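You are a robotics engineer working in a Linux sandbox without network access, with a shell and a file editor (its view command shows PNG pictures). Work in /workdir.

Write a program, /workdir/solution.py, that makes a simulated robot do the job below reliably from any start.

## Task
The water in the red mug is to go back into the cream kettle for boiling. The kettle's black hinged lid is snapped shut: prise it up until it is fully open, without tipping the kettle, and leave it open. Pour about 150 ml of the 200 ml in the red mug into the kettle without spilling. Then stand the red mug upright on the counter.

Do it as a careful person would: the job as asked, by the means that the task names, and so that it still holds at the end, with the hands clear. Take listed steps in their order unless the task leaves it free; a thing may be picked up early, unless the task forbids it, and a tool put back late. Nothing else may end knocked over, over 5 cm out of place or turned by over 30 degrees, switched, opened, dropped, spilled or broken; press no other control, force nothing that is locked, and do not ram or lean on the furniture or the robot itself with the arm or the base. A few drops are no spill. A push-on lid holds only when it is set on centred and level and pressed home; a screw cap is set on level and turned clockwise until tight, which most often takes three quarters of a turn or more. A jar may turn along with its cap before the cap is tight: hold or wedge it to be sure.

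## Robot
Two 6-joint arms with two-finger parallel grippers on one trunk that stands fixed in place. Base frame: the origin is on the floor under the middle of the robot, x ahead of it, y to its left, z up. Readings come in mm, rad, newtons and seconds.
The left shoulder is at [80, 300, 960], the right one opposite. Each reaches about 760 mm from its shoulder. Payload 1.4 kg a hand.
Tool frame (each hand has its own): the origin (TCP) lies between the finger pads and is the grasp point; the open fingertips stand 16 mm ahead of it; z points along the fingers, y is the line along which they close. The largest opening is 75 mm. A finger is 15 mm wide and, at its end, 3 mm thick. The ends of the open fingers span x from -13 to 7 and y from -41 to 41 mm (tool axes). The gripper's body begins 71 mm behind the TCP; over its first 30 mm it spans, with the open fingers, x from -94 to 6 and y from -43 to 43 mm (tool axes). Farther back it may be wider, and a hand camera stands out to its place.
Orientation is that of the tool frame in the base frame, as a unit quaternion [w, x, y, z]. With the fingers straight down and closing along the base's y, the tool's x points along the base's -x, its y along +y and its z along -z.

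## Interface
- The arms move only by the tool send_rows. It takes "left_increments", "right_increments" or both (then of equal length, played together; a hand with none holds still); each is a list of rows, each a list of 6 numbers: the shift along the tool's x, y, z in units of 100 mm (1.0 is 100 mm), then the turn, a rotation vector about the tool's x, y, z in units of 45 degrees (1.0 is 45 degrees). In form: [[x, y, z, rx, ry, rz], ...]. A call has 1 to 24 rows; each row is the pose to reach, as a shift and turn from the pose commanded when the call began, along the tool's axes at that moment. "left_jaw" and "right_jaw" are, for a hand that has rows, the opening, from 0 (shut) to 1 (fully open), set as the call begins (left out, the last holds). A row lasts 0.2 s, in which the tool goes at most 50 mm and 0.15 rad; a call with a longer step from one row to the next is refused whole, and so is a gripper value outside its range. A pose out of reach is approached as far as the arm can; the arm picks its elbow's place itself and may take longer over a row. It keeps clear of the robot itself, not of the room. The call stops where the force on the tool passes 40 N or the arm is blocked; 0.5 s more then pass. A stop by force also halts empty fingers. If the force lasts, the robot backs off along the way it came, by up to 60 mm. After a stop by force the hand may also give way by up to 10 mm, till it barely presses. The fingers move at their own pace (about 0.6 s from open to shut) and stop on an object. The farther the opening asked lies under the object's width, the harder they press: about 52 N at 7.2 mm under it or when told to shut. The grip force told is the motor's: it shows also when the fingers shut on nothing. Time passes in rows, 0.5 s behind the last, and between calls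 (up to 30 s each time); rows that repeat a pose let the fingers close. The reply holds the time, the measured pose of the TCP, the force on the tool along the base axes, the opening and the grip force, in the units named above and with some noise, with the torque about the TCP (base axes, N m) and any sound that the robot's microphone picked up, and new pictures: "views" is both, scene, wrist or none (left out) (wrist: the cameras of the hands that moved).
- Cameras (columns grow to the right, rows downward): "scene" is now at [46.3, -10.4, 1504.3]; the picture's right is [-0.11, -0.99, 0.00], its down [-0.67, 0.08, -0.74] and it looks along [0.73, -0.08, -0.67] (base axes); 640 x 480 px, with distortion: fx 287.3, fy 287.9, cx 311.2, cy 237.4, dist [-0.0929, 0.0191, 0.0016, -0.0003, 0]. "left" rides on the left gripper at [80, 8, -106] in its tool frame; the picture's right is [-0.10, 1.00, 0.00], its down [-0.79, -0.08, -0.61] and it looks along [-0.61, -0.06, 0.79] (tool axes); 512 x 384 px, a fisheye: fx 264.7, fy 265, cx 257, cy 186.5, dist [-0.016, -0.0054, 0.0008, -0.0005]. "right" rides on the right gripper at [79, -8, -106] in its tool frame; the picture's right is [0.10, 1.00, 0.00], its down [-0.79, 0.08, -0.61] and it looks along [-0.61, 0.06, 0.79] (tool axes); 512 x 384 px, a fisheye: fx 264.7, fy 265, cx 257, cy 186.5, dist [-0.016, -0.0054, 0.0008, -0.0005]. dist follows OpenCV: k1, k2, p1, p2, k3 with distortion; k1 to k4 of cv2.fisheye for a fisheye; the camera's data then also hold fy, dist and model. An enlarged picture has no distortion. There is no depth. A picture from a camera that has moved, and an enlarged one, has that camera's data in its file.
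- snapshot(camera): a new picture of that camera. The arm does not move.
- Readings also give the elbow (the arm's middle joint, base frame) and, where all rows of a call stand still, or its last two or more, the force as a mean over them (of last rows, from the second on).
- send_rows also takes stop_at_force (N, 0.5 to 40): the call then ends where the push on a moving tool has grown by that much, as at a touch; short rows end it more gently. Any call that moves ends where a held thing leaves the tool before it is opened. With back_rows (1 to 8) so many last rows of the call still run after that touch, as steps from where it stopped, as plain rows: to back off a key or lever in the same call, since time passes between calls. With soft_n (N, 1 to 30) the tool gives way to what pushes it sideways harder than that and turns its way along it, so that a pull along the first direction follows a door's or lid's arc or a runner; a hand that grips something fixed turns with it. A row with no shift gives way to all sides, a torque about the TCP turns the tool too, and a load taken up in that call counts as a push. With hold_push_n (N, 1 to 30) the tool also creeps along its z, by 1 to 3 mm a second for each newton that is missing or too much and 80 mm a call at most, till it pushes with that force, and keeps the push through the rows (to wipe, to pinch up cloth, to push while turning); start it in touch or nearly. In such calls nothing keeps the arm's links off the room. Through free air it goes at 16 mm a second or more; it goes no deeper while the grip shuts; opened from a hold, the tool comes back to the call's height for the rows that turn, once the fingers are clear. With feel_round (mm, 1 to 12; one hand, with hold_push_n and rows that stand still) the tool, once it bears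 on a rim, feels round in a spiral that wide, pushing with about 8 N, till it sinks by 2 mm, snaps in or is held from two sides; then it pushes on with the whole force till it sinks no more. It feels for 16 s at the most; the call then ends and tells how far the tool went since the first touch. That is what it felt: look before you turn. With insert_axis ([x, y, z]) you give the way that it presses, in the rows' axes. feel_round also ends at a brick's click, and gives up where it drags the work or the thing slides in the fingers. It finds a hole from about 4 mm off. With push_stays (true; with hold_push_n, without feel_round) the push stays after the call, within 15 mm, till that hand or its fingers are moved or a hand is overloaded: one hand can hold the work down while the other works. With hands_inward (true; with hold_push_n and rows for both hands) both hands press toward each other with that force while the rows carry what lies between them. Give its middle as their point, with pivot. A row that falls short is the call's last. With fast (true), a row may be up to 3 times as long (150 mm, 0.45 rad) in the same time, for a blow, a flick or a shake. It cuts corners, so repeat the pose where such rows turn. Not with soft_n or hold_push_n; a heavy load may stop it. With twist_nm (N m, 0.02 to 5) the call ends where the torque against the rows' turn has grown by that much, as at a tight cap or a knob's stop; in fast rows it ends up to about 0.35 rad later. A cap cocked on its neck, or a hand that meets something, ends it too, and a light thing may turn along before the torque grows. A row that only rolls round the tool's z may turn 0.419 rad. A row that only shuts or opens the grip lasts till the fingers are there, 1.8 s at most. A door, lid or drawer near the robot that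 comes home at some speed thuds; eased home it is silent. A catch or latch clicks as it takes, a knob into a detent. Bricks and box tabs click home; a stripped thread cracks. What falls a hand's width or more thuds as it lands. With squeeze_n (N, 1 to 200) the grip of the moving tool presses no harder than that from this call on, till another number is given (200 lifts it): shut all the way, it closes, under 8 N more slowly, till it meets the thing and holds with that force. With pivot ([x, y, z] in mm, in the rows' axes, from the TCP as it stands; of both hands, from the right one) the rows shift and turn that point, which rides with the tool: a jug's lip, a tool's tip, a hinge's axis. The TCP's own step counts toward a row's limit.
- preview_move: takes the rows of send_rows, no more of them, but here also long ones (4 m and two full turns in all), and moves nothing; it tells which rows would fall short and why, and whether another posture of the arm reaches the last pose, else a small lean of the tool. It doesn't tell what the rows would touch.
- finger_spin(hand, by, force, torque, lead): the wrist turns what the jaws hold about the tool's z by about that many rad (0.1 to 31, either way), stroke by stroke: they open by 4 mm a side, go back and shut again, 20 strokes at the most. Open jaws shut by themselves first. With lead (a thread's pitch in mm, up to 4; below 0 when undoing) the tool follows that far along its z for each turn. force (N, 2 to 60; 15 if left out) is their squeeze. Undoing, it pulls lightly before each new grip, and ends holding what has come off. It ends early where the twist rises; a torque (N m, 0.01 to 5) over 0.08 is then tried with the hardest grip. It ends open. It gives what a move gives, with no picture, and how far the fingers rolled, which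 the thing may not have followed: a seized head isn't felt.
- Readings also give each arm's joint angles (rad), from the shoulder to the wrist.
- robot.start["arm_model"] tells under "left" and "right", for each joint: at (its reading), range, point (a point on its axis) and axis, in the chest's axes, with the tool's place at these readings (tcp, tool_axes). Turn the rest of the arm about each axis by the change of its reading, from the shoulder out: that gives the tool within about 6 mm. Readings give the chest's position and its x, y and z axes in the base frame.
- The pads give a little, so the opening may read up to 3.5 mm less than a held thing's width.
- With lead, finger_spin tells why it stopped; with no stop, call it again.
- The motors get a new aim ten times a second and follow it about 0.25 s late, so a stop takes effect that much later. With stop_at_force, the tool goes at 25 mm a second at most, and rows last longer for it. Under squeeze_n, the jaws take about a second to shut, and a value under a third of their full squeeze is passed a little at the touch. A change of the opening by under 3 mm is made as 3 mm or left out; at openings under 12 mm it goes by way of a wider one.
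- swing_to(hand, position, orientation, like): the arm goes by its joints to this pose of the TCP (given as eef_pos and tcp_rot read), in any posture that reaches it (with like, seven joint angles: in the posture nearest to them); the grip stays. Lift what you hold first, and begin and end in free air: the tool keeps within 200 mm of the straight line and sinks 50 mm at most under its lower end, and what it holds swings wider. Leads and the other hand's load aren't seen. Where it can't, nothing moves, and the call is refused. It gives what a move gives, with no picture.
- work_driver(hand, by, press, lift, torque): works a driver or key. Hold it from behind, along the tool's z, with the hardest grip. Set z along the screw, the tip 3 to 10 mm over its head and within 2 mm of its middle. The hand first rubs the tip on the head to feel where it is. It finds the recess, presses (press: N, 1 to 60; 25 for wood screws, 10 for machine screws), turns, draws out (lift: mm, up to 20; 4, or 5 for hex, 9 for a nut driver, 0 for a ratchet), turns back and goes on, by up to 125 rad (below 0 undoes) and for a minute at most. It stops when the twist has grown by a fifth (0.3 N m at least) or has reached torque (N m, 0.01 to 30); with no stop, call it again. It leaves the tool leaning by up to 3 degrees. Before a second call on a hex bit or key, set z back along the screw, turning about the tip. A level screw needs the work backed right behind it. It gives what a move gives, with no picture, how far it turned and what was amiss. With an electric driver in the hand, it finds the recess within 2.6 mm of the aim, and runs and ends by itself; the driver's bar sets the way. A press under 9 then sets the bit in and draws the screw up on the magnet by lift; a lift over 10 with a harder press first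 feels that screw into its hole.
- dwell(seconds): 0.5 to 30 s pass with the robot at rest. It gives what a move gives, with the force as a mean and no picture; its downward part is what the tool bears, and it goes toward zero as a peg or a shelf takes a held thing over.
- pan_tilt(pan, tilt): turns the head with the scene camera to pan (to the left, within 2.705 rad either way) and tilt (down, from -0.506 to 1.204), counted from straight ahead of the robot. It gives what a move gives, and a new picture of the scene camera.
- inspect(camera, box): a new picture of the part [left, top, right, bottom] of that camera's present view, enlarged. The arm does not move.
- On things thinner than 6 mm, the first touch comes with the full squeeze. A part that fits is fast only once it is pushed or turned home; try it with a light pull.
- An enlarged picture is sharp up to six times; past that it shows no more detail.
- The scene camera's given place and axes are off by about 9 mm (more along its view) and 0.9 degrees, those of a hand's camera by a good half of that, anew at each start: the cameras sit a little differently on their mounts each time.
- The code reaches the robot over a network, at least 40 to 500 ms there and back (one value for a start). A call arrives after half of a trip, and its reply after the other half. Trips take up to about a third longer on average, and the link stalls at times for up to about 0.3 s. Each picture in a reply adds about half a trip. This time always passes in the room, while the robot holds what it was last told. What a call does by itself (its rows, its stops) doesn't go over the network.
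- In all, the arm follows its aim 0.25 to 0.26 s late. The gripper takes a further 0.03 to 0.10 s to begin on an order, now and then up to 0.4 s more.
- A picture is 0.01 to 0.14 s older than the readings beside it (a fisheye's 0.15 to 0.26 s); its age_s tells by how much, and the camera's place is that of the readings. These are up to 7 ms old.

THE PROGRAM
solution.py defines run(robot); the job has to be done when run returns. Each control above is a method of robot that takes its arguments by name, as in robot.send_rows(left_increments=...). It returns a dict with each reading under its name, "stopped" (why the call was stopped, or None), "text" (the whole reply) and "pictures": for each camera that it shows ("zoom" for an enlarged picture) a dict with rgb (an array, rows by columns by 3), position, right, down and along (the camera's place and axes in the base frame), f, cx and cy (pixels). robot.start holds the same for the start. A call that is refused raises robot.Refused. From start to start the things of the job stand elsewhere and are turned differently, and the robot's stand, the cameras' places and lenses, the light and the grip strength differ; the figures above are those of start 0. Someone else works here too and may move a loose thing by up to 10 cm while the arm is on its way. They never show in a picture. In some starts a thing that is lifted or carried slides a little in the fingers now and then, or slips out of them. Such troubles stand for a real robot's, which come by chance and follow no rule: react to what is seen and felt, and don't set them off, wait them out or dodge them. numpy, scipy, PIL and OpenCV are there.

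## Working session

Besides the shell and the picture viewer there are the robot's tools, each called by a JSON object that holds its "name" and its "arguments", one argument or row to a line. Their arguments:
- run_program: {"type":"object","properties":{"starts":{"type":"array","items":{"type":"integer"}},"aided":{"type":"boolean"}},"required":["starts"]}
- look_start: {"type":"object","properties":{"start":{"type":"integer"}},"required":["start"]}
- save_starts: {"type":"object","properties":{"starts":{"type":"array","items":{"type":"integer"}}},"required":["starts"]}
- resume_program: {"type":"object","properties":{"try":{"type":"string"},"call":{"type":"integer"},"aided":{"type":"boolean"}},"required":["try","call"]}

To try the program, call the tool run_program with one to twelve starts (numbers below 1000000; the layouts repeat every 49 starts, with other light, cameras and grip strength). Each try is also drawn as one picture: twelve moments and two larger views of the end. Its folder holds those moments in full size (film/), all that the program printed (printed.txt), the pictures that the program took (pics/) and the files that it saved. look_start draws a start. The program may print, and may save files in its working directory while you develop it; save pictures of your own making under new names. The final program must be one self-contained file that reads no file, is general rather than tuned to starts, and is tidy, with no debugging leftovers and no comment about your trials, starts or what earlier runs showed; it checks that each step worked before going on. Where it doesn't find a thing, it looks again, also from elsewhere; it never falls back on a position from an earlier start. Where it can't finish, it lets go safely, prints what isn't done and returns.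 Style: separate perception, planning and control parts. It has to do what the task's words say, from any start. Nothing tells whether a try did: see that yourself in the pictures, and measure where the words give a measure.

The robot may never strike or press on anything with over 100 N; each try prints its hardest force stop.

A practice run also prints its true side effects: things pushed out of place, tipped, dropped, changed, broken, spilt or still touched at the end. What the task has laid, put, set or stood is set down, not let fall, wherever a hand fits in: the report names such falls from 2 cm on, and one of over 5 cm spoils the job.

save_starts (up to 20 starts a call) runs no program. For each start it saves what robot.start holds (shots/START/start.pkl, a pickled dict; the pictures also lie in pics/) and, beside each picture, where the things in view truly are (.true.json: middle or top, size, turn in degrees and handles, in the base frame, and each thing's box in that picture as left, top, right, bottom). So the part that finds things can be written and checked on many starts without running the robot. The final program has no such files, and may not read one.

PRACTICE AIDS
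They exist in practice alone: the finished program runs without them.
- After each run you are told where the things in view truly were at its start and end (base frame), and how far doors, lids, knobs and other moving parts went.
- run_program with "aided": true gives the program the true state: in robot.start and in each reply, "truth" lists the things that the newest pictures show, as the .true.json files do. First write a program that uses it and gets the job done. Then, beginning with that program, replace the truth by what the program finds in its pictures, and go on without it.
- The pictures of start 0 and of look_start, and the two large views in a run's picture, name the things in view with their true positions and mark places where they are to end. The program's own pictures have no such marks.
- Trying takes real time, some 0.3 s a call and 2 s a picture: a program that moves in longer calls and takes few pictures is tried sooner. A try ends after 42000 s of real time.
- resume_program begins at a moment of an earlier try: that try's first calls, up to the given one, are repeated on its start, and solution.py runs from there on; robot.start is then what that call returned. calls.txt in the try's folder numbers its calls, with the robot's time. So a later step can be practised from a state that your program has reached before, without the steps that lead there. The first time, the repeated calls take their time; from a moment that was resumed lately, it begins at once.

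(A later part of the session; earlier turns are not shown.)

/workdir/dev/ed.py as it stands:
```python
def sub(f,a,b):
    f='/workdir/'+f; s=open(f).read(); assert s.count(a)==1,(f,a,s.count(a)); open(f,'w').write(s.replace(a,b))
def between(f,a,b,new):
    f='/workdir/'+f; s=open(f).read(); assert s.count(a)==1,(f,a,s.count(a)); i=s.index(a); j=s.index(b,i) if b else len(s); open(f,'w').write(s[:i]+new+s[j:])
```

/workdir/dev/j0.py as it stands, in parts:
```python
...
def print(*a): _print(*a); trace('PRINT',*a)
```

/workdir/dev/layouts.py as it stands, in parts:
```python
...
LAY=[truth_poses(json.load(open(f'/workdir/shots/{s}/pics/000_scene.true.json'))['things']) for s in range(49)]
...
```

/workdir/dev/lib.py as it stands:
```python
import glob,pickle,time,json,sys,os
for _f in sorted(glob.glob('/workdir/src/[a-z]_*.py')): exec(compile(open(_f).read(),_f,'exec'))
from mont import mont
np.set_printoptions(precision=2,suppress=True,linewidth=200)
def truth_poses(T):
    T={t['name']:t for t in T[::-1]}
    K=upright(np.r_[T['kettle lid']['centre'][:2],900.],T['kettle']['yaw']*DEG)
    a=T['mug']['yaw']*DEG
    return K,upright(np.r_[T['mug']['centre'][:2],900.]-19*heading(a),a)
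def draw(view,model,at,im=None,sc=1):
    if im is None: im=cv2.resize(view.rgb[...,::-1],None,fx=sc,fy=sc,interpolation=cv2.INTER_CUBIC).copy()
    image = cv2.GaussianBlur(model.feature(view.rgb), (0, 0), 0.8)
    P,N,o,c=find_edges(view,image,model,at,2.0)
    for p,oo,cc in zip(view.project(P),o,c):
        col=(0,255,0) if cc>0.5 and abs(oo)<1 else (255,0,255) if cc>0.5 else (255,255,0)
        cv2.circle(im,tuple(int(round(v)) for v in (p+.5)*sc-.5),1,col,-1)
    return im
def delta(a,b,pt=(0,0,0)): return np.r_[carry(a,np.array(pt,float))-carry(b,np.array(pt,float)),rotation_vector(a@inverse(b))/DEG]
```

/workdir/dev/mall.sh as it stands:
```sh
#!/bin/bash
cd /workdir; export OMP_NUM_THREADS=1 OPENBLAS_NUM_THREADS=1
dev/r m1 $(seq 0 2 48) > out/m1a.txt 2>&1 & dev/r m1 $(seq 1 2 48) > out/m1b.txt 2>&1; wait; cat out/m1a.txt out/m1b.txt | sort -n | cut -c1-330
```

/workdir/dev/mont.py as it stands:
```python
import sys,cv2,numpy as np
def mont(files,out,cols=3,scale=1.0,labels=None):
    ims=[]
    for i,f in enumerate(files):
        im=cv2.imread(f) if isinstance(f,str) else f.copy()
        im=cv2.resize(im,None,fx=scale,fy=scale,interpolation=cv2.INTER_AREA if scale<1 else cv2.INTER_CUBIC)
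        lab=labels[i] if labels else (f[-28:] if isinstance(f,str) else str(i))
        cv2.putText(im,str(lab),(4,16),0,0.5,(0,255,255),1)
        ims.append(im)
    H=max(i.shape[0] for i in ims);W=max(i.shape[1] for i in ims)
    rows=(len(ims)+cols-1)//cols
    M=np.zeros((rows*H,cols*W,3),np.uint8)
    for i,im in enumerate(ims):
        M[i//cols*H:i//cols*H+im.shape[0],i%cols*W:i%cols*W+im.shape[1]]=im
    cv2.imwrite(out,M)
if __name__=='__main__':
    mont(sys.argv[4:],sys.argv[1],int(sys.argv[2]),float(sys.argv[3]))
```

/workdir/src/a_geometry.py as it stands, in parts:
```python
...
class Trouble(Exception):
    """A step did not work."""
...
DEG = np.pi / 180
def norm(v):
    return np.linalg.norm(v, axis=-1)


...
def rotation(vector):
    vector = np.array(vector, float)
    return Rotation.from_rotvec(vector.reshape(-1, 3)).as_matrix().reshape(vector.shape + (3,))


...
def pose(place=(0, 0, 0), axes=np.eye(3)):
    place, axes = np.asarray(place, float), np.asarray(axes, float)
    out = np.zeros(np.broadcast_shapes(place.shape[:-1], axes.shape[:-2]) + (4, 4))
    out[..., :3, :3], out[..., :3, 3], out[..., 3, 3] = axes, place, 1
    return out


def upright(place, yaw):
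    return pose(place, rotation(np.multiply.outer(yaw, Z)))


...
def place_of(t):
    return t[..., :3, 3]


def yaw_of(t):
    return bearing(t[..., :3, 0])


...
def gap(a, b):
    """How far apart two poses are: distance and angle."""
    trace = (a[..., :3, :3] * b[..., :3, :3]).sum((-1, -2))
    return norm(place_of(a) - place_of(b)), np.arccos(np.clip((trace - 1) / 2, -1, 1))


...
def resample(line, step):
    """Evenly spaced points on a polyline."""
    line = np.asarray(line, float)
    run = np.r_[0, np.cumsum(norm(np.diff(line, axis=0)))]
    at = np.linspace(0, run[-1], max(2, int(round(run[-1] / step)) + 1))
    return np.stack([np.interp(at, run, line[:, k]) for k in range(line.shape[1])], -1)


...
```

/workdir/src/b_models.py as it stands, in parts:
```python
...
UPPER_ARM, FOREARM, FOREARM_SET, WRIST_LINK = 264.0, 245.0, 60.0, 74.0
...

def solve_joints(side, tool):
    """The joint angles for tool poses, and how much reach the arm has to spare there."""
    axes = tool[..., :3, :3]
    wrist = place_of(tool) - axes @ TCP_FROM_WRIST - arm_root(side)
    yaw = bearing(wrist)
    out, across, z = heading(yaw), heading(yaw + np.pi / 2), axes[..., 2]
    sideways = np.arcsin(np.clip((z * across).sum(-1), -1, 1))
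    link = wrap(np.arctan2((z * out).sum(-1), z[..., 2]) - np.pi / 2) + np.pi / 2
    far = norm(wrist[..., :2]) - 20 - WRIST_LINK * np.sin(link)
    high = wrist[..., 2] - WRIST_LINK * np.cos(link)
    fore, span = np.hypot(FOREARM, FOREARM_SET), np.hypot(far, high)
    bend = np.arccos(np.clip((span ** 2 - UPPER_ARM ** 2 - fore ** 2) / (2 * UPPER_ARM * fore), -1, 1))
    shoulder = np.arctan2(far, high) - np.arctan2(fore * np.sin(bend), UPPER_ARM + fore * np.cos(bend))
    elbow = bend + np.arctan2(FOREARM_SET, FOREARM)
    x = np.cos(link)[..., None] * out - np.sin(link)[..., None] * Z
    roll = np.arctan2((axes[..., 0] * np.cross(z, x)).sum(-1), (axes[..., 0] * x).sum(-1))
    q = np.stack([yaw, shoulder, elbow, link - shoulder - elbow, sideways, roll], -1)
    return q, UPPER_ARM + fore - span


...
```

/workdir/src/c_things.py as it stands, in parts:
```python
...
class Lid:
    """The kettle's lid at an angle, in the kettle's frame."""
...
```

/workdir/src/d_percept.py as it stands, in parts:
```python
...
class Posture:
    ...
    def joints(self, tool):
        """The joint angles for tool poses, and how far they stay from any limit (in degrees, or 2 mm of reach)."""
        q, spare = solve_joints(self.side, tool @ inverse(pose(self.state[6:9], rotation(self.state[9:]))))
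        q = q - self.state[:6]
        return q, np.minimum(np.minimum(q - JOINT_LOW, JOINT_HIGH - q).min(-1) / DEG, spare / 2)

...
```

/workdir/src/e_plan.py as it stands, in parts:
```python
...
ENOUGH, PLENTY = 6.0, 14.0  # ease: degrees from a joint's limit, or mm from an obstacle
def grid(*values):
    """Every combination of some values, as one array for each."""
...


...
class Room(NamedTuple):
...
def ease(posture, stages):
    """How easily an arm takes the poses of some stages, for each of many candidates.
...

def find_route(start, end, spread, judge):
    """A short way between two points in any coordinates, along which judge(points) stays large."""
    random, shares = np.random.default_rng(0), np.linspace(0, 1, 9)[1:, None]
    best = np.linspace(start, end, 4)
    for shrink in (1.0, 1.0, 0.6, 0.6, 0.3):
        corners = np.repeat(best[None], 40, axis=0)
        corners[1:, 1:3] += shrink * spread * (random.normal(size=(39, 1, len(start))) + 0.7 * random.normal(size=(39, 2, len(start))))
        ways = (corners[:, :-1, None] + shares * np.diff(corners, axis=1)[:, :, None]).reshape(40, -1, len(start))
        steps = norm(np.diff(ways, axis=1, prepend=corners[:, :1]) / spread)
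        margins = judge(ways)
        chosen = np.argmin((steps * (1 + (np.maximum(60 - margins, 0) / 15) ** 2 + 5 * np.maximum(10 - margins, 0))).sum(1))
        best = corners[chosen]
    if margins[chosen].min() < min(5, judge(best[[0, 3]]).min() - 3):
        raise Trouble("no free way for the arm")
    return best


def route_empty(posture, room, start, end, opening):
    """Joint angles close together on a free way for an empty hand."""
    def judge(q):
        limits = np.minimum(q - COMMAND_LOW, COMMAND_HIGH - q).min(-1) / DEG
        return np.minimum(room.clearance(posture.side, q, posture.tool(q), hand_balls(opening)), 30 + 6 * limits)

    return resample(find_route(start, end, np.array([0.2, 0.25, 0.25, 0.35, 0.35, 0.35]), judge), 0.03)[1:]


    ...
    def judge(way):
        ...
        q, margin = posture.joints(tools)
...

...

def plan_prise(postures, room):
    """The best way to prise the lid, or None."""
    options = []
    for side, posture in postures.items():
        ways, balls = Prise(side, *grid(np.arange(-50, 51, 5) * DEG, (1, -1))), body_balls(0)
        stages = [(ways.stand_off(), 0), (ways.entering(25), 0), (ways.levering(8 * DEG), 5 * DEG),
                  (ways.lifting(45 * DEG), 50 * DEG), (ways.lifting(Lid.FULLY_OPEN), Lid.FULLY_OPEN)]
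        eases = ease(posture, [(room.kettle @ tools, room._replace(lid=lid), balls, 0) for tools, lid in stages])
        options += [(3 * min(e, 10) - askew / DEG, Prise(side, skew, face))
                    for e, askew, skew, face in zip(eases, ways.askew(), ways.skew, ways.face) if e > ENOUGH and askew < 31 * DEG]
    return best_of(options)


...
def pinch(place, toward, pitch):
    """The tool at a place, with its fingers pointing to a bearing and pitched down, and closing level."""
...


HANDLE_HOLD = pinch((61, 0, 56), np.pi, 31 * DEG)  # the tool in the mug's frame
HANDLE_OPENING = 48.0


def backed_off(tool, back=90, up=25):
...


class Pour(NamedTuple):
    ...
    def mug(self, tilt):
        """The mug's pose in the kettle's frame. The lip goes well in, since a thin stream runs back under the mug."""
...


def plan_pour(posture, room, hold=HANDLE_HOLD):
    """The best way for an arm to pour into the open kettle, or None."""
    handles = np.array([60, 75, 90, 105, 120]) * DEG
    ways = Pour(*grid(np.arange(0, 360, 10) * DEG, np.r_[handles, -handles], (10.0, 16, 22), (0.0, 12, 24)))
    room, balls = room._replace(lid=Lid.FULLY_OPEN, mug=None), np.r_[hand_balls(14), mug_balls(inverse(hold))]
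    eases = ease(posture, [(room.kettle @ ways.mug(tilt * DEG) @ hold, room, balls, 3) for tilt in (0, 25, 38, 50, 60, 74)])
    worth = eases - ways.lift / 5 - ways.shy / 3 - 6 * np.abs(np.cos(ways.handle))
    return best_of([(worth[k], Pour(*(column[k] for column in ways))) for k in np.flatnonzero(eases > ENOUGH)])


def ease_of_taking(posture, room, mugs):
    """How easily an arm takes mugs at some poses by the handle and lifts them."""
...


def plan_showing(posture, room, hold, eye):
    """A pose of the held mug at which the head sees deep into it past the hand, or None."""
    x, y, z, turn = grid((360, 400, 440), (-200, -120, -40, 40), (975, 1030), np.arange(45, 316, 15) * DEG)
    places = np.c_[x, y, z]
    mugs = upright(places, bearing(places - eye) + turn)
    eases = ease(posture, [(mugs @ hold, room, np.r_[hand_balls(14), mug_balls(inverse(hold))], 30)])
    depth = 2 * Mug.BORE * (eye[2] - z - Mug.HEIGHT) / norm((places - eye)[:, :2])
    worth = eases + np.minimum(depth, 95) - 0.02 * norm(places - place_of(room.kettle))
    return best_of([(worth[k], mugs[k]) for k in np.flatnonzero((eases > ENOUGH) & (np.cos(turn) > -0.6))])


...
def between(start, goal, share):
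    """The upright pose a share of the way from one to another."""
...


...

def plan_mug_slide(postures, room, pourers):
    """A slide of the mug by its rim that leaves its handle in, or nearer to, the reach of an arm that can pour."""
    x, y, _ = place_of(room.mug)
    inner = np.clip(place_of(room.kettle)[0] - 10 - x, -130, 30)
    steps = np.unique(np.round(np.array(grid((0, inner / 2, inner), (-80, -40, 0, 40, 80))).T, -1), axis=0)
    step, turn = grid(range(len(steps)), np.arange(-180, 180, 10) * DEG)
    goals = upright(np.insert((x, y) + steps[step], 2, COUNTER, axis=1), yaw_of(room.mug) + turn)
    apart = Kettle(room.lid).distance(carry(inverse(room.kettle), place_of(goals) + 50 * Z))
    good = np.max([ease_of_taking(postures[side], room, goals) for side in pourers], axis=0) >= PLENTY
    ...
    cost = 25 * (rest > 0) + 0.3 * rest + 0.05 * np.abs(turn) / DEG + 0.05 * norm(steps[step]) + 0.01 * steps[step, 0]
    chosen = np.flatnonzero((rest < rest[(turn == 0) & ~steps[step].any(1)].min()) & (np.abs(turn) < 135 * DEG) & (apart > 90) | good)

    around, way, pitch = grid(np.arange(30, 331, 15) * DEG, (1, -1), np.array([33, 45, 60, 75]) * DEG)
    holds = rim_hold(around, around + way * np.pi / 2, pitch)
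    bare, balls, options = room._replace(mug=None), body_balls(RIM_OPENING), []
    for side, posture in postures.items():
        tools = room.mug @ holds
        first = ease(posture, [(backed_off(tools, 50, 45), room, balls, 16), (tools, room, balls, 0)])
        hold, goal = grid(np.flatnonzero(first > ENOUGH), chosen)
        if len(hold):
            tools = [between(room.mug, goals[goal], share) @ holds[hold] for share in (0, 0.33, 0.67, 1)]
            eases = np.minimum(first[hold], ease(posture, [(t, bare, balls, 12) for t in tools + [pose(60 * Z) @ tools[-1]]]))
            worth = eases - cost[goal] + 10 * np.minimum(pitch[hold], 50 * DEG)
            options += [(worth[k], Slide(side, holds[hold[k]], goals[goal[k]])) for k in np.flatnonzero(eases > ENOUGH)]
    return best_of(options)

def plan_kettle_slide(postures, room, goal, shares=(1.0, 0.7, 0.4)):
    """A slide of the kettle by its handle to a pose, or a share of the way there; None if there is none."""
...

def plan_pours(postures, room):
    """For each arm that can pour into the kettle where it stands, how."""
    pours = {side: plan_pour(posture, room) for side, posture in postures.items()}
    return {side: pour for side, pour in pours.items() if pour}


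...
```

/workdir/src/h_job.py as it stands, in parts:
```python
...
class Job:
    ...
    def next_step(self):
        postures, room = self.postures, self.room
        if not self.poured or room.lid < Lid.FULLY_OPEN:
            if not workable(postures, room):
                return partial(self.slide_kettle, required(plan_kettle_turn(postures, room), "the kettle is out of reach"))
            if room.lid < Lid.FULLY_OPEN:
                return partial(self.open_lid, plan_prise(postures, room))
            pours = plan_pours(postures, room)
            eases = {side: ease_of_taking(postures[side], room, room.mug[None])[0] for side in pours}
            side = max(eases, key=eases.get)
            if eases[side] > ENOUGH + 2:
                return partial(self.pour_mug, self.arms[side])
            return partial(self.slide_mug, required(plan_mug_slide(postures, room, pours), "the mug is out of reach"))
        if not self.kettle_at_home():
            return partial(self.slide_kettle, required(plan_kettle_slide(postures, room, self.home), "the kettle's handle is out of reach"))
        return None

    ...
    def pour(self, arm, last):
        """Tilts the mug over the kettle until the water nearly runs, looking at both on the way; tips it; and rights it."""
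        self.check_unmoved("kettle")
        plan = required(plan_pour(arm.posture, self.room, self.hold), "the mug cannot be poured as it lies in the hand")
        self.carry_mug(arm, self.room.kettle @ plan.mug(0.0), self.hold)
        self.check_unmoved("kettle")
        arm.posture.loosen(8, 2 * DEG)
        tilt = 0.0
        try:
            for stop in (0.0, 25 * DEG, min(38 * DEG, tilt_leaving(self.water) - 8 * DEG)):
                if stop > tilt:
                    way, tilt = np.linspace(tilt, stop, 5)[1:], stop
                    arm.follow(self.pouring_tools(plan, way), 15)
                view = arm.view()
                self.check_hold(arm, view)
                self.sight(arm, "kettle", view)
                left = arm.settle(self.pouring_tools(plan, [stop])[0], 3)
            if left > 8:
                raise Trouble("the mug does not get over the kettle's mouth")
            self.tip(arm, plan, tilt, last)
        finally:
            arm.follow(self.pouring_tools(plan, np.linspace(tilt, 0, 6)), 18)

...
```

```bash
cd /workdir/dev; python3 - <<'E'
from ed import sub,between
# reach clipped inside the solver
sub('src/b_models.py','''def solve_joints(side, tool):
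    """The joint angles for tool poses, and how much reach the arm has to spare there."""''','''def solve_joints(side, tool, least_bend=0.0):
    """The joint angles for tool poses, and how much reach the arm has to spare there."""''')
sub('src/b_models.py',"(2 * UPPER_ARM * fore), -1, 1))","(2 * UPPER_ARM * fore), -1, np.cos(least_bend)))")
sub('src/d_percept.py',"rotation(self.state[9:]))))\n        q = q - self.state[:6]","rotation(self.state[9:]))), 12 * DEG)\n        q = q - self.state[:6]")
sub('src/e_plan.py',"first = ease(posture, [(backed_off(tools, 50, 45), room, balls, 16), (tools, room, balls, 0)])",
 "first = ease(posture, [(backed_off(tools, 50, 45), room, balls, 16), (backed_off(tools, 0, 35), room, balls, 0),\n                               (tools, room, balls, 0)])")
between('src/e_plan.py','def find_route(','def route_empty','''def find_route(start, end, spread, judge):
    """A short way between two points in any coordinates, along which judge(points) stays large."""
    random, shares = np.random.default_rng(0), np.linspace(0, 1, 9)[1:, None]
    wanted = min(5, judge(np.array([start, end])).min() - 3)
    for width in (1, 2, 3, 3):
        best = np.linspace(start, end, 4)
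        for scale in (width, width, 1.0, 0.6, 0.6, 0.3):
            corners = np.repeat(best[None], 50, axis=0)
            corners[1:, 1:3] += scale * spread * (random.normal(size=(49, 1, len(start))) + 0.7 * random.normal(size=(49, 2, len(start))))
            ways = (corners[:, :-1, None] + shares * np.diff(corners, axis=1)[:, :, None]).reshape(50, -1, len(start))
            steps = norm(np.diff(ways, axis=1, prepend=corners[:, :1]) / spread)
            margins = judge(ways)
            chosen = np.argmin((steps * (1 + (np.maximum(60 - margins, 0) / 15) ** 2 + 5 * np.maximum(10 - margins, 0))).sum(1))
            best = corners[chosen]
        if judge(resample(best, 0.2 * spread.min())).min() > wanted:
            return best
    raise Trouble("no free way for the arm")


''')
E
cd ..; cat src/a_geometry.py | sed -n 95,163p; cat dev/q1.py
```

```text
    return points @ np.swapaxes(t[..., :3, :3], -1, -2) + t[..., None, :3, 3]


def place_of(t):
    return t[..., :3, 3]


def yaw_of(t):
    return bearing(t[..., :3, 0])


def tilt_of(t):
    return np.arccos(np.clip(t[..., 2, 2], -1, 1))


def gap(a, b):
    """How far apart two poses are: distance and angle."""
    trace = (a[..., :3, :3] * b[..., :3, :3]).sum((-1, -2))
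    return norm(place_of(a) - place_of(b)), np.arccos(np.clip((trace - 1) / 2, -1, 1))


def blend(a, b, shares):
    """Poses on the straight way from a to b."""
    shares = np.asarray(shares, float)[..., None]
    turn = rotation_vector(b[:3, :3] @ a[:3, :3].T)
    return pose(place_of(a) + shares * (place_of(b) - place_of(a)), rotation(shares * turn) @ a[:3, :3])


def straight_path(poses, step=10.0):
    """Poses close together on straight ways from each of some poses to the next, without the first."""
    shifts, turns = gap(poses[:-1], poses[1:])
    counts = (np.maximum(shifts, 250 * turns) / step).astype(int) + 1
    return np.concatenate([blend(a, b, np.arange(1, n + 1) / n) for a, b, n in zip(poses[:-1], poses[1:], counts)])


def resample(line, step):
    """Evenly spaced points on a polyline."""
    line = np.asarray(line, float)
    run = np.r_[0, np.cumsum(norm(np.diff(line, axis=0)))]
    at = np.linspace(0, run[-1], max(2, int(round(run[-1] / step)) + 1))
    return np.stack([np.interp(at, run, line[:, k]) for k in range(line.shape[1])], -1)


def segment_distance(points, a, b):
    a, run = np.asarray(a, float), np.asarray(b, float) - a
    share = np.clip(((points - a) * run).sum(-1) / ((run * run).sum(-1) + 1e-9), 0, 1)
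    return norm(points - a - share[..., None] * run)


def polyline_distance(points, line):
    return np.min([segment_distance(points, a, b) for a, b in zip(line[:-1], line[1:])], axis=0)


def corner_distance(*excess):
    """Signed distance to a solid, from how far a point lies outside each of its square faces."""
    excess = np.stack(np.broadcast_arrays(*excess), -1)
    return norm(np.maximum(excess, 0)) + np.minimum(excess.max(-1), 0)


def box_distance(points, low, high):
    low, high = np.asarray(low, float), np.asarray(high, float)
    excess = np.abs(points - (low + high) / 2) - (high - low) / 2
    return corner_distance(excess[..., 0], excess[..., 1], excess[..., 2])


def cone_distance(points, height, foot_radius, top_radius):
    z = points[..., 2]
    radius = foot_radius + (top_radius - foot_radius) * np.clip(z / height, 0, 1)
    return corner_distance(norm(points[..., :2]) - radius, np.abs(z - height / 2) - height / 2)
from layouts import *
P={h:Posture(h) for h in SIDE}
ang=lambda T: round(yaw_of(T)/DEG)
for s in (map(int,sys.argv[1:]) if sys.argv[1:] else range(49)):
    K,M=LAY[s]; t=time.time(); room=Room(K,0.,M,M[0,3]+70); out=f'{s:2d} K{place_of(K)[:2].astype(int)} {ang(K):4d}'
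    for k in range(3):
        if workable(P,room): break
        sl=plan_kettle_turn(P,room)
        if sl is None: print(out,'NO TURN'); break
        out+=f' TURN {sl.side[0]} {ang(sl.goal)} dx{sl.goal[0,3]-K[0,3]:.0f}'; room=room._replace(kettle=sl.goal)
    p=plan_prise(P,room); out+=f' | prise {p.side[0]} {p.skew/DEG:.0f} {p.face} '
    room=room._replace(lid=Lid.FULLY_OPEN); pp={h:plan_pour(P[h],room) for h in SIDE}; pr=[h for h in pp if pp[h]]
    out+='| pour '+' '.join(f'{h[0]} {wrap(pp[h].toward)/DEG:.0f} {pp[h].handle/DEG:.0f} s{pp[h].shy:.0f} l{pp[h].lift:.0f}' for h in pr)+f' | M{place_of(M)[:2].astype(int)} {ang(M)}'
    for k in range(4):
        e={h:ease_of_taking(P[h],room,room.mug[None])[0] for h in pr}; h=max(e,key=e.get)
        if e[h]>8: out+=f' take {h[0]} {e[h]:.0f}'; break
        sl=plan_mug_slide(P,room,pr)
        if sl is None: out+=' NO SLIDE'; break
        out+=f' slide {sl.side[0]} {(place_of(sl.goal)-place_of(room.mug))[:2].astype(int)} {ang(sl.goal)} p{np.arcsin(-sl.hold[2,2])/DEG:.0f}'; room=room._replace(mug=sl.goal)
    print(out,round(time.time()-t,1),flush=True)
```

```bash
cd /workdir/dev; python3 - <<'E'
from ed import sub,between
sub('src/e_plan.py','''def plan_prise(postures, room):''','''def plan_prise(postures, room, least=ENOUGH):''')
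sub('src/e_plan.py',"if e > ENOUGH and askew < 31 * DEG]","if e > least and askew < 31 * DEG]")
sub('src/e_plan.py','''def plan_pour(posture, room, hold=HANDLE_HOLD):''','''def plan_pour(posture, room, hold, least):''')
sub('src/e_plan.py',"for column in ways))) for k in np.flatnonzero(eases > ENOUGH)])","for column in ways))) for k in np.flatnonzero(eases > least)])")
sub('src/e_plan.py','''HANDLE_OPENING = 48.0
''','''DROOPING_HOLD = pinch((58, 0, 58), np.pi, 39 * DEG)  # the same once the full mug hangs in the fingers
HANDLE_OPENING = 48.0
''')
between('src/e_plan.py','def plan_pours(',None,'''def pouring_arms(postures, room, least=ENOUGH):
    """The arms that can pour into the kettle where it stands."""
    return [side for side, posture in postures.items() if plan_pour(posture, room, DROOPING_HOLD, least)]


def workable(postures, room, least):
    """Whether the lid, unless it is open, can be prised and the mug be poured where the kettle stands."""
    return bool((room.lid == Lid.FULLY_OPEN or plan_prise(postures, room, least)) and pouring_arms(postures, room, least))


def plan_kettle_turn(postures, room):
    """A slide toward the nearest pose at which the kettle is workable, even if it falls short a little; or None."""
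    turns, pulls = grid(np.arange(-130, 131, 10) * DEG, (0, 25))
    for shares in ((1.0,), (0.7, 0.4)):
        for k in np.argsort(np.abs(turns) / DEG + 0.7 * pulls):
            places = [upright(place_of(room.kettle) - pull * X, yaw_of(room.kettle) + turn)
                      for pull, turn in ((pulls[k], turns[k]), (0.5 * pulls[k], turns[k] - np.sign(turns[k]) * 8 * DEG))]
            if all(workable(postures, room._replace(kettle=kettle), ENOUGH + 2) for kettle in places):
                slide = plan_kettle_slide(postures, room._replace(lid=Lid.FULLY_OPEN), places[0], shares)
                if slide:
                    return slide
    return None
''')
sub('src/h_job.py','''            if not workable(postures, room):
''','''            if not workable(postures, room, ENOUGH if room.lid < Lid.FULLY_OPEN else ENOUGH / 2):
''')
sub('src/h_job.py','''            pours = plan_pours(postures, room)
            eases = {side: ease_of_taking(postures[side], room, room.mug[None])[0] for side in pours}
''','''            pourers = pouring_arms(postures, room) or pouring_arms(postures, room, ENOUGH / 2)
            eases = {side: ease_of_taking(postures[side], room, room.mug[None])[0] for side in pourers}
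''')
sub('src/h_job.py',"plan_mug_slide(postures, room, pours)","plan_mug_slide(postures, room, pourers)")
sub('src/h_job.py',"plan_pour(arm.posture, self.room, self.hold), ","plan_pour(arm.posture, self.room, self.hold, ENOUGH)\n                        or plan_pour(arm.posture, self.room, self.hold, 1), ")
sub('src/e_plan.py',"grid((360, 400, 440), (-200, -120, -40, 40), (975, 1030),","grid((320, 360, 400, 440), (-200, -120, -40, 40, 120), (975, 1030),")
E
cd ..; cat > dev/z1.py <<'E'
from lib import *
h=pose((-2.5,0,2.5))@HANDLE_HOLD@pose(axes=rotation(-8*DEG*Y)); print(gap(h,DROOPING_HOLD))
E
dev/r z1; grep -h "hold \[" runs/020*/trace.txt runs/021*/trace.txt | cut -c1-120 | head -20;  time dev/mall.sh | cut -c1-200 | head -60
```

```text
(np.float64(0.7071067811865476), np.float64(0.27925268033332296))
   hold [ 0.4 -1.1  0.2  1.1  6.1 -0.8] w 12.7 tilt 6.4 lag [ 1.1 -2.6  0.9 -0.8 -0.3 -0.1] true 11
   hold [-0.3 -0.8  0.6  0.7  6.  -0.6] w 12.7 tilt 1.2 lag [ 0.  -4.2  4.4 -0.5 -0.8 -0.7] true 3
   hold [-0.2 -0.4  0.4  2.3  9.  -1.8] w 12.7 tilt 23.1 lag [-1.9  0.8  0.6  0.4 -0.6  0.2] true 25
   hold [ 2.6 -0.9  0.3  2.6  9.9 -1.4] w 12.7 tilt 36.9 lag [ 1.6 -5.5 -7.6  1.2  1.  -0.6] true 38
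   hold [ 0.9 -0.4 -0.4  2.8 10.2 -1.8] w 12.6 tilt 55.2 lag [-2.4 -1.4 -3.   0.6  0.  -0.4] true 57
   hold [-0.5 -0.3 -0.3  2.5  9.6 -1.9] w 12.6 tilt 65.9 lag [ 2.7 -2.7  0.3  0.2 -0.   0.2] true 67
   hold [-0.7 -0.1 -0.3  2.6  9.2 -1.8] w 12.6 tilt 70.6 lag [ 1.3 -2.7  0.4  0.3  0.1  0.1] true 71
   hold [10.4 -2.5  0.8  1.6 15.2 -3. ] w 12.5 tilt 6.3 lag [-2.7  2.3  3.2 -0.5  1.   1. ] true 8
   hold [-3.3 -0.2  2.6  0.6  7.3 -0.1] w 13.1 tilt 8.0 lag [ 4.6 -3.2 -9.9 -0.  -0.1  0.2] true 11
   hold [-3.   0.   2.8  0.1  7.8  0. ] w 13.1 tilt 0.9 lag [ 3.2 -2.9  0.3 -0.3 -0.8 -0.4] true 2
   hold [-1.3  0.2  2.8  0.6  8.2  0.5] w 13.1 tilt 23.5 lag [ 5.4 -1.4 -8.6  1.   0.4  0.4] true 24
   hold [-3.   0.6  2.9  0.3  7.7  0.2] w 13.1 tilt 37.8 lag [-1.6 -1.8 -0.6  0.4  0.1  0.2] true 38
   hold [-1.7  0.3  2.6  0.5  8.4 -0.3] w 13.1 tilt 55.3 lag [-1.6 -1.  -3.5  0.5  0.7  0.3] true 56
   hold [-2.4  0.5  3.   0.6  8.2 -0.4] w 12.9 tilt 66.2 lag [-1.9 -0.9 -2.8  0.4  0.9 -0.1] true 67
   hold [-2.6  0.9  3.1  0.2  7.8 -0.4] w 12.9 tilt 71.8 lag [-2.3 -1.1 -2.7  0.3  0.8  0.1] true 72
   hold [-1.5 -0.3  2.2  0.3  8.5 -0.8] w 12.9 tilt 0.3 lag [-1.9  0.9  1.9 -0.6 -0.3  0.3] true 2
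   hold [-1.1  1.4  2.9  0.   6.1  0.2] w 13.1 tilt 6.4 lag [ 4.8  1.2 -4.6  0.5 -0.5  0.2] true 10
   hold [-1.9  0.8  2.1 -0.   8.4  0.7] w 13.1 tilt 0.8 lag [ 2.8  1.   9.   1.  -1.8  0.2] true 4
   hold [-1.5  0.7  2.4  0.2  8.4  0.7] w 13.1 tilt 23.4 lag [-1.1 -2.   3.9  1.5 -0.8  0.4] true 20
   hold [-1.8  0.2  2.6  0.6  8.4  0.9] w 13.1 tilt 37.2 lag [ 0.2  1.5  1.1  0.5 -0.1 -0.2] true 38
0 ok Kl-80 lid Mr+80 tipl[30 90 10  0] Kl+80 | K 3 6 | 233s wet 48 n 106 cpu 8
1 ok lid tipr[30 90 10  0] | K 0 0 | 119s wet 47 n 58 cpu 5
2 ok Kl-60 lid Mr+100 Mr+20 tipl[30 90 10  0] Kl+60 | K 5 1 | 267s wet 49 n 125 cpu 10
3 ok lid Mr+70 tipr[30 90 10  0] | K 0 0 | 159s wet 52 n 75 cpu 6
4 ok lid Ml+60 tipl[330 -90  10   0] | K 0 0 | 163s wet 53 n 78 cpu 6
5 ok lid Mr-40 tipl[330 -90  10   0] NOSHOW | K 0 0 | 160s wet 53 n 75 cpu 6
6 ok lid Mr-110 Mr-30 tipl[330 -90  10   0] | K 0 0 | 203s wet 58 n 94 cpu 8
7 ok lid Mr-60 Mr-80 tipl[50 90 10  0] | K 0 0 | 200s wet 47 n 93 cpu 7
8 ok Kl-50 lid Mr+30 tipl[30 90 10  0] Kl+49 | K 4 2 | 229s wet 52 n 109 cpu 9
9 ok lid Mr+50 tipr[30 90 10  0] | K 0 0 | 153s wet 48 n 76 cpu 6
10 ok lid Mr+60 tipl[330 -90  10   0] | K 0 0 | 165s wet 54 n 79 cpu 6
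11 ok Kl-40 lid Mr+110 tipl[30 90 10  0] Kl+38 | K 2 4 | 234s wet 48 n 109 cpu 9
12 ok lid Mr+20 tipl[30 90 10  0] | K 0 0 | 159s wet 49 n 77 cpu 7
13 ok Kl-49 Kl-8 lid Trouble: the mug is out of reach. Trouble: the mug is out of reach. Mr+30 Trouble: the mug is out of reach. Trouble: the mug is out of reach. tipr[50 90 10  0] Kl+58 | K 4 2 | 255
14 ok Kl-10 lid Mr+30 tipl[30 90 10  0] | K 20 9 | 189s wet 48 n 92 cpu 8
15 ok lid Mr-90 Mr-40 tipl[40 90 10  0] | K 0 0 | 196s wet 47 n 92 cpu 8
16 ok Kl-60 lid Mr-80 tipr[70 90 10 12] Kl+58 | K 6 1 | 227s wet 47 n 107 cpu 10
17 ok Kl-20 lid tipl[30 90 10  0] Kl+18 | K 3 1 | 185s wet 49 n 90 cpu 7
18 ok Kl+80 lid Mr+60 tipl[330 -90  10   0] Kl-71 | K 4 4 | 246s wet 57 n 113 cpu 9
19 ok Kl-80 lid Mr-60 Mr-90 tipl[30 90 10  0] Kl+79 | K 5 5 | 273s wet 49 n 126 cpu 9
20 ok Kl-100 lid Mr+50 tipl[30 90 10  0] Kl+93 | K 5 4 | 237s wet 48 n 108 cpu 9
21 ok Kl-20 lid Mr-50 tipl[30 90 10  0] Kl+19 | K 3 1 | 225s wet 52 n 109 cpu 8
22 ok Kl-40 lid Mr-20 tipl[30 90 10  0] Kl+37 | K 2 2 | 219s wet 49 n 104 cpu 9
23 GIVE UP too many tries Kl+77 Kr+40 lid Trouble: the mug is out of reach. Trouble: the mug is out of reach. Trouble: the mug is out of reach. Trouble: the mug is out of reach. Trouble: the mug is ou
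24 ok Kl+70 Kl+30 lid Ml-70 tipl[330 -90  10   0] Kl-67 Kl-36 | K 2 0 | 305s wet 57 n 142 cpu 17
25 ok Kr+30 lid Mr+40 tipl[330 -90  10   0] Kr-28 | K 4 2 | 226s wet 55 n 107 cpu 8
26 ok lid Mr-100 tipl[330 -90  10   0] | K 0 0 | 168s wet 55 n 79 cpu 6
27 GIVE UP too many tries Kl-24 Trouble: the kettle is out of reach. Trouble: the kettle is out of reach. Trouble: the kettle is out of reach. Trouble: the kettle is out of reach. Trouble: the kettle 
28 ok lid Mr-80 tipl[330 -90  10   0] | K 0 0 | 171s wet 55 n 80 cpu 6
29 ok Kl+50 lid Mr-120 tipl[330 -90  10   0] Kl-46 | K 1 1 | 242s wet 59 n 109 cpu 9
30 ok Kl-50 lid Mr+80 tipl[30 90 10  0] Kl+50 | K 2 2 | 231s wet 49 n 109 cpu 8
31 ok Kl+50 lid tipl[330 -90  10   0] Kl-45 | K 4 2 | 203s wet 58 n 96 cpu 6
32 ok lid Mr-70 tipl[30 90 10  0] | K 0 0 | 167s wet 51 n 78 cpu 6
33 ok Kr+40 lid Mr+80 tipl[330 -90  10   0] Kr-37 | K 6 2 | 240s wet 56 n 112 cpu 9
34 ok lid Mr-110 Mr-40 tipl[330 -90  10   0] | K 0 0 | 203s wet 57 n 95 cpu 8
35 ok Kl-30 lid Mr+50 tipl[30 90 10  0] Kl+29 | K 4 1 | 227s wet 50 n 108 cpu 9
36 ok lid tipr[320 -90  10   0] | K 0 0 | 124s wet 47 n 60 cpu 5
37 ok lid Mr+110 Mr+30 tipl[30 90 10  0] | K 0 0 | 197s wet 47 n 93 cpu 7
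38 ok lid Mr-30 tipl[330 -90  10   0] | K 0 0 | 162s wet 55 n 78 cpu 6
39 ok lid Mr-40 Mr-80 Mr-30 tipl[330 -90  10   0] | K 0 0 | 229s wet 54 n 108 cpu 7
40 ok Kl-20 lid Ml+30 tipl[30 90 10  0] Kl+18 | K 5 3 | 221s wet 52 n 107 cpu 9
41 ok Kr+70 lid Mr+40 tipl[330 -90  10   0] Kr-66 | K 6 6 | 236s wet 55 n 109 cpu 9
42 ok lid Mr+110 tipl[30 90 10  0] | K 0 0 | 172s wet 50 n 79 cpu 6
43 ok Kl-80 lid Mr-100 tipl[30 90 10  0] Kl+75 | K 5 7 | 239s wet 48 n 109 cpu 10
44 ok lid Mr+20 tipl[40 90 10  0] | K 0 0 | 159s wet 47 n 77 cpu 6
45 ok lid Mr+100 Mr+50 tipl[330 -90  10   0] | K 0 0 | 204s wet 56 n 94 cpu 7
46 ok lid Mr+70 tipr[30 90 10  0] | K 0 0 | 161s wet 52 n 77 cpu 5
47 GIVE UP too many tries Kl-16 Trouble: the kettle is out of reach. Trouble: the kettle is out of reach. Trouble: the kettle is out of reach. Trouble: the kettle is out of reach. Trouble: the kettle 
48 ok Kr+70 lid Mr-30 tipl[330 -90  10   0] Kl-65 | K 3 1 | 239s wet 57 n 111 cpu 9
real	7m11.422s
user	10m6.937s
sys	0m15.146s
```

```bash
cd /workdir/dev; python3 - <<'E'
from ed import sub,between
sub('src/e_plan.py',"np.pi, 39 * DEG)","np.pi, 23 * DEG)")
E
cd ..; dev/r z1; time dev/mall.sh | cut -c1-150 | head -60
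```

```text
(np.float64(0.7071067811865476), np.float64(2.8284743441392944e-06))
0 ok Kl-60 lid Mr+70 tipl[ 0 90 10 12] Kl+60 | K 3 4 | 227s wet 47 n 106 cpu 9
1 ok lid tipr[30 90 10  0] | K 0 0 | 119s wet 47 n 58 cpu 5
2 ok Kl-30 lid Mr+100 Mr+20 tipl[ 0 90 10 12] Kl+31 | K 5 2 | 260s wet 49 n 123 cpu 11
3 ok lid Mr+30 tipl[ 0 90 10 12] | K 0 0 | 159s wet 50 n 75 cpu 7
4 ok lid Ml+60 tipl[330 -90  10   0] | K 0 0 | 163s wet 53 n 78 cpu 7
5 ok lid Mr-40 tipl[330 -90  10   0] NOSHOW | K 0 0 | 160s wet 53 n 75 cpu 7
6 ok lid Mr-110 Mr-30 tipl[330 -90  10   0] | K 0 0 | 203s wet 58 n 94 cpu 9
7 ok lid Mr-60 tipr[330 -75  10   0] | K 0 0 | 162s wet 50 n 77 cpu 6
8 ok Kl-40 lid Mr+30 tipl[ 0 90 10 12] Kl+40 | K 4 1 | 225s wet 49 n 107 cpu 9
9 ok lid Mr+50 tipr[30 90 10  0] | K 0 0 | 153s wet 48 n 76 cpu 7
10 ok lid Mr+60 tipl[330 -90  10   0] | K 0 0 | 165s wet 54 n 79 cpu 7
11 ok Kl-10 lid Mr+110 tipl[ 0 90 10 12] | K 19 10 | 203s wet 49 n 94 cpu 9
12 ok lid Mr+20 tipl[30 90 10  0] | K 0 0 | 159s wet 49 n 77 cpu 8
13 ok lid Mr+30 tipr[ 0 90 10 12] | K 0 0 | 155s wet 52 n 76 cpu 6
14 ok lid Mr+40 tipr[50 90 10  0] | K 0 0 | 157s wet 51 n 76 cpu 6
15 ok lid Mr-60 tipr[330 -90  10   0] | K 0 0 | 160s wet 48 n 77 cpu 7
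16 ok lid Mr-70 tipr[30 90 10  0] | K 0 0 | 156s wet 48 n 74 cpu 6
17 ok lid tipl[ 0 90 10 12] | K 0 0 | 127s wet 48 n 61 cpu 5
18 ok Kr+70 lid Mr+60 tipl[  0 -90  10  12] Kr-62 | K 4 4 | 241s wet 54 n 111 cpu 9
19 ok Kl-70 lid Mr-60 tipr[60 75 22  0] Kl+69 | K 1 3 | 228s wet 47 n 108 cpu 8
20 ok Kl-50 lid Mr+60 tipr[30 75 10  0] Kl+46 | K 5 2 | 225s wet 51 n 108 cpu 8
21 ok lid tipr[50 90 10  0] | K 0 0 | 126s wet 47 n 61 cpu 4
22 ok lid tipr[30 90 10  0] | K 0 0 | 119s wet 48 n 58 cpu 5
23 GIVE UP too many tries Kl+100 lid Trouble: the mug is out of reach. Trouble: the mug is out of reach. Trouble: the mug is out of reach. Trouble: th
24 ok Kl+63 Kl+30 lid Ml-70 tipl[330 -90  10   0] Kl-62 Kl-34 | K 2 0 | 305s wet 57 n 142 cpu 19
25 ok lid Mr+40 tipl[  0 -90  10  12] | K 0 0 | 161s wet 54 n 77 cpu 6
26 ok lid Mr-100 tipl[330 -90  10   0] | K 0 0 | 168s wet 55 n 79 cpu 7
27 ok lid Mr-40 tipr[10 90 10 12] | K 0 0 | 153s wet 48 n 75 cpu 7
28 ok lid Mr-80 tipl[330 -90  10   0] | K 0 0 | 171s wet 55 n 80 cpu 6
29 ok Kl+40 lid Mr-120 tipl[  0 -90  10  12] Kl-37 | K 1 1 | 235s wet 55 n 107 cpu 9
30 ok Kl-20 lid Mr+80 tipl[ 0 90 10 12] Kl+22 | K 1 1 | 225s wet 47 n 107 cpu 9
31 ok Kl+50 lid tipl[330 -90  10   0] Kl-45 | K 4 2 | 203s wet 58 n 96 cpu 7
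32 ok lid tipr[60 75 16  0] | K 0 0 | 125s wet 48 n 60 cpu 4
33 ok Kr+30 lid Mr+80 tipl[330 -90  10   0] Kr-28 | K 6 1 | 240s wet 59 n 111 cpu 9
34 ok lid Mr-110 Mr-40 tipl[330 -90  10   0] | K 0 0 | 203s wet 57 n 95 cpu 8
35 ok lid Mr+60 tipr[30 90 10  0] | K 0 0 | 161s wet 50 n 77 cpu 6
36 ok lid tipr[320 -90  10   0] | K 0 0 | 124s wet 47 n 60 cpu 5
37 ok lid Mr+100 Mr+40 tipr[280 -75  10   0] | K 0 0 | 198s wet 53 n 93 cpu 8
38 ok lid Mr-30 tipl[330 -90  10   0] | K 0 0 | 162s wet 55 n 78 cpu 6
39 ok lid Mr-50 tipr[  0 -75  10   0] | K 0 0 | 158s wet 49 n 77 cpu 6
40 ok Kl-20 lid Ml+30 tipl[30 90 10  0] Kl+18 | K 5 3 | 221s wet 52 n 107 cpu 9
41 ok Kr+60 lid Mr+30 tipl[  0 -90  10  12] Kr-57 | K 5 5 | 233s wet 53 n 109 cpu 9
42 ok lid Mr+110 tipl[30 90 10  0] | K 0 0 | 172s wet 50 n 79 cpu 7
43 ok Kl-30 lid Mr-20 tipr[20 90 10 12] Kl+29 | K 5 2 | 211s wet 47 n 105 cpu 10
44 ok lid Mr+20 tipl[40 90 10  0] | K 0 0 | 159s wet 47 n 77 cpu 6
45 ok lid Mr+100 Mr+50 tipl[330 -90  10   0] | K 0 0 | 204s wet 56 n 94 cpu 8
46 ok lid Mr+70 tipr[30 90 10  0] | K 0 0 | 161s wet 52 n 77 cpu 6
47 ok Kl+0 lid tipl[350  90  22   0] | K 23 0 | 160s wet 51 n 76 cpu 6
48 ok Kr+60 lid Mr-30 tipl[330 -90  10   0] Kr-56 | K 3 1 | 233s wet 53 n 109 cpu 9
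real	3m17.622s
user	5m45.529s
sys	0m15.482s
```

```bash
cd /workdir; cat dev/layouts.py; cat > dev/z2.py <<'E'
from layouts import *
for s in range(49):
    K,M=LAY[s]; print(s,place_of(K)[:2].astype(int),round(yaw_of(K)/DEG),place_of(M)[:2].astype(int),round(yaw_of(M)/DEG),end=' | ' if s%3<2 else '\n')
E
dev/r z2
```

```text
from lib import *
LAY=[truth_poses(json.load(open(f'/workdir/shots/{s}/pics/000_scene.true.json'))['things']) for s in range(49)]
def clear_kettle(K,lid,T,q,side,opening,fingers=True,knob=False):
    k=Kettle(lid); Ki=inverse(K)
    B=body_balls(opening); A,ra=arm_balls(side,q)
    P=carry(Ki,np.concatenate([carry(T,B[:,:3]),A],-2)); r=np.r_[B[:,3],ra]
    f=lambda P,kn: np.minimum.reduce([k.body_distance(P),k.handle_distance(P),k.lid_distance(P,kn),segment_distance(P,[-50,0,180],[-68,0,184])-13,P[...,2]])
    c=(f(P,True)-r).min(-1)
    F=finger_balls(opening); cf=(f(carry(Ki,carry(T,F[:,:3])),knob)-F[:,3]).min(-1)
    return c,cf
0 [580 157] 127 [569 -74] 64 | 1 [446  49] 115 [ 430 -187] -146 | 2 [541 171] 120 [ 599 -121] 11
3 [464 148] 88 [ 426 -179] 92 | 4 [541 279] -78 [439  20] 62 | 5 [401 175] -89 [ 451 -164] -172
6 [498 212] -87 [ 499 -123] -66 | 7 [551 188] -2 [ 674 -144] -63 | 8 [544 208] 121 [475 -91] 82
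9 [545 -31] 77 [ 586 -246] 115 | 10 [516 146] -56 [ 470 -147] 65 | 11 [542 172] 100 [ 539 -127] 23
12 [493  74] 55 [ 409 -218] 93 | 13 [565  78] 103 [ 553 -299] 111 | 14 [576  90] 54 [ 634 -254] 109
15 [535 145] 7 [ 564 -139] -66 | 16 [581  45] 95 [ 597 -162] -55 | 17 [544 193] 83 [ 531 -101] 161
18 [525 163] -173 [ 568 -150] 84 | 19 [598 156] 134 [ 692 -190] -68 | 20 [581  94] 143 [ 559 -199] 90
21 [547 150] 80 [ 535 -108] -143 | 22 [556 123] 90 [ 558 -120] 180 | 23 [597 210] 178 [ 699 -152] 179
24 [569 244] -175 [450 -13] -105 | 25 [609 172] -101 [ 525 -167] 82 | 26 [499 187] -96 [ 437 -109] -105
27 [551  63] 101 [ 424 -194] -88 | 28 [464 196] -77 [ 583 -153] -123 | 29 [531 119] -149 [384 -92] -87
30 [564 144] 98 [ 591 -146] 60 | 31 [536 295] -132 [510 -54] -166 | 32 [559 178] 69 [ 636 -159] -128
33 [526 219] -128 [ 438 -139] 28 | 34 [589 116] -79 [ 486 -122] -38 | 35 [554 135] 82 [ 644 -178] 98
36 [512  57] 19 [ 567 -181] -130 | 37 [566 143] 33 [ 567 -202] 15 | 38 [507 163] -73 [ 512 -257] 160
39 [597 110] -48 [ 689 -205] -78 | 40 [539 282] 102 [429  32] 85 | 41 [562 184] -162 [ 647 -135] 103
42 [505 152] 56 [ 617 -204] 14 | 43 [519 122] 135 [ 489 -188] -107 | 44 [569 167] 2 [ 657 -187] 116
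45 [538 119] -89 [ 575 -212] -10 | 46 [581  12] 68 [ 568 -287] 70 | 47 [604 123] 90 [479 -80] -177
48 [541 193] -153 [612 -74] -163 | 
```

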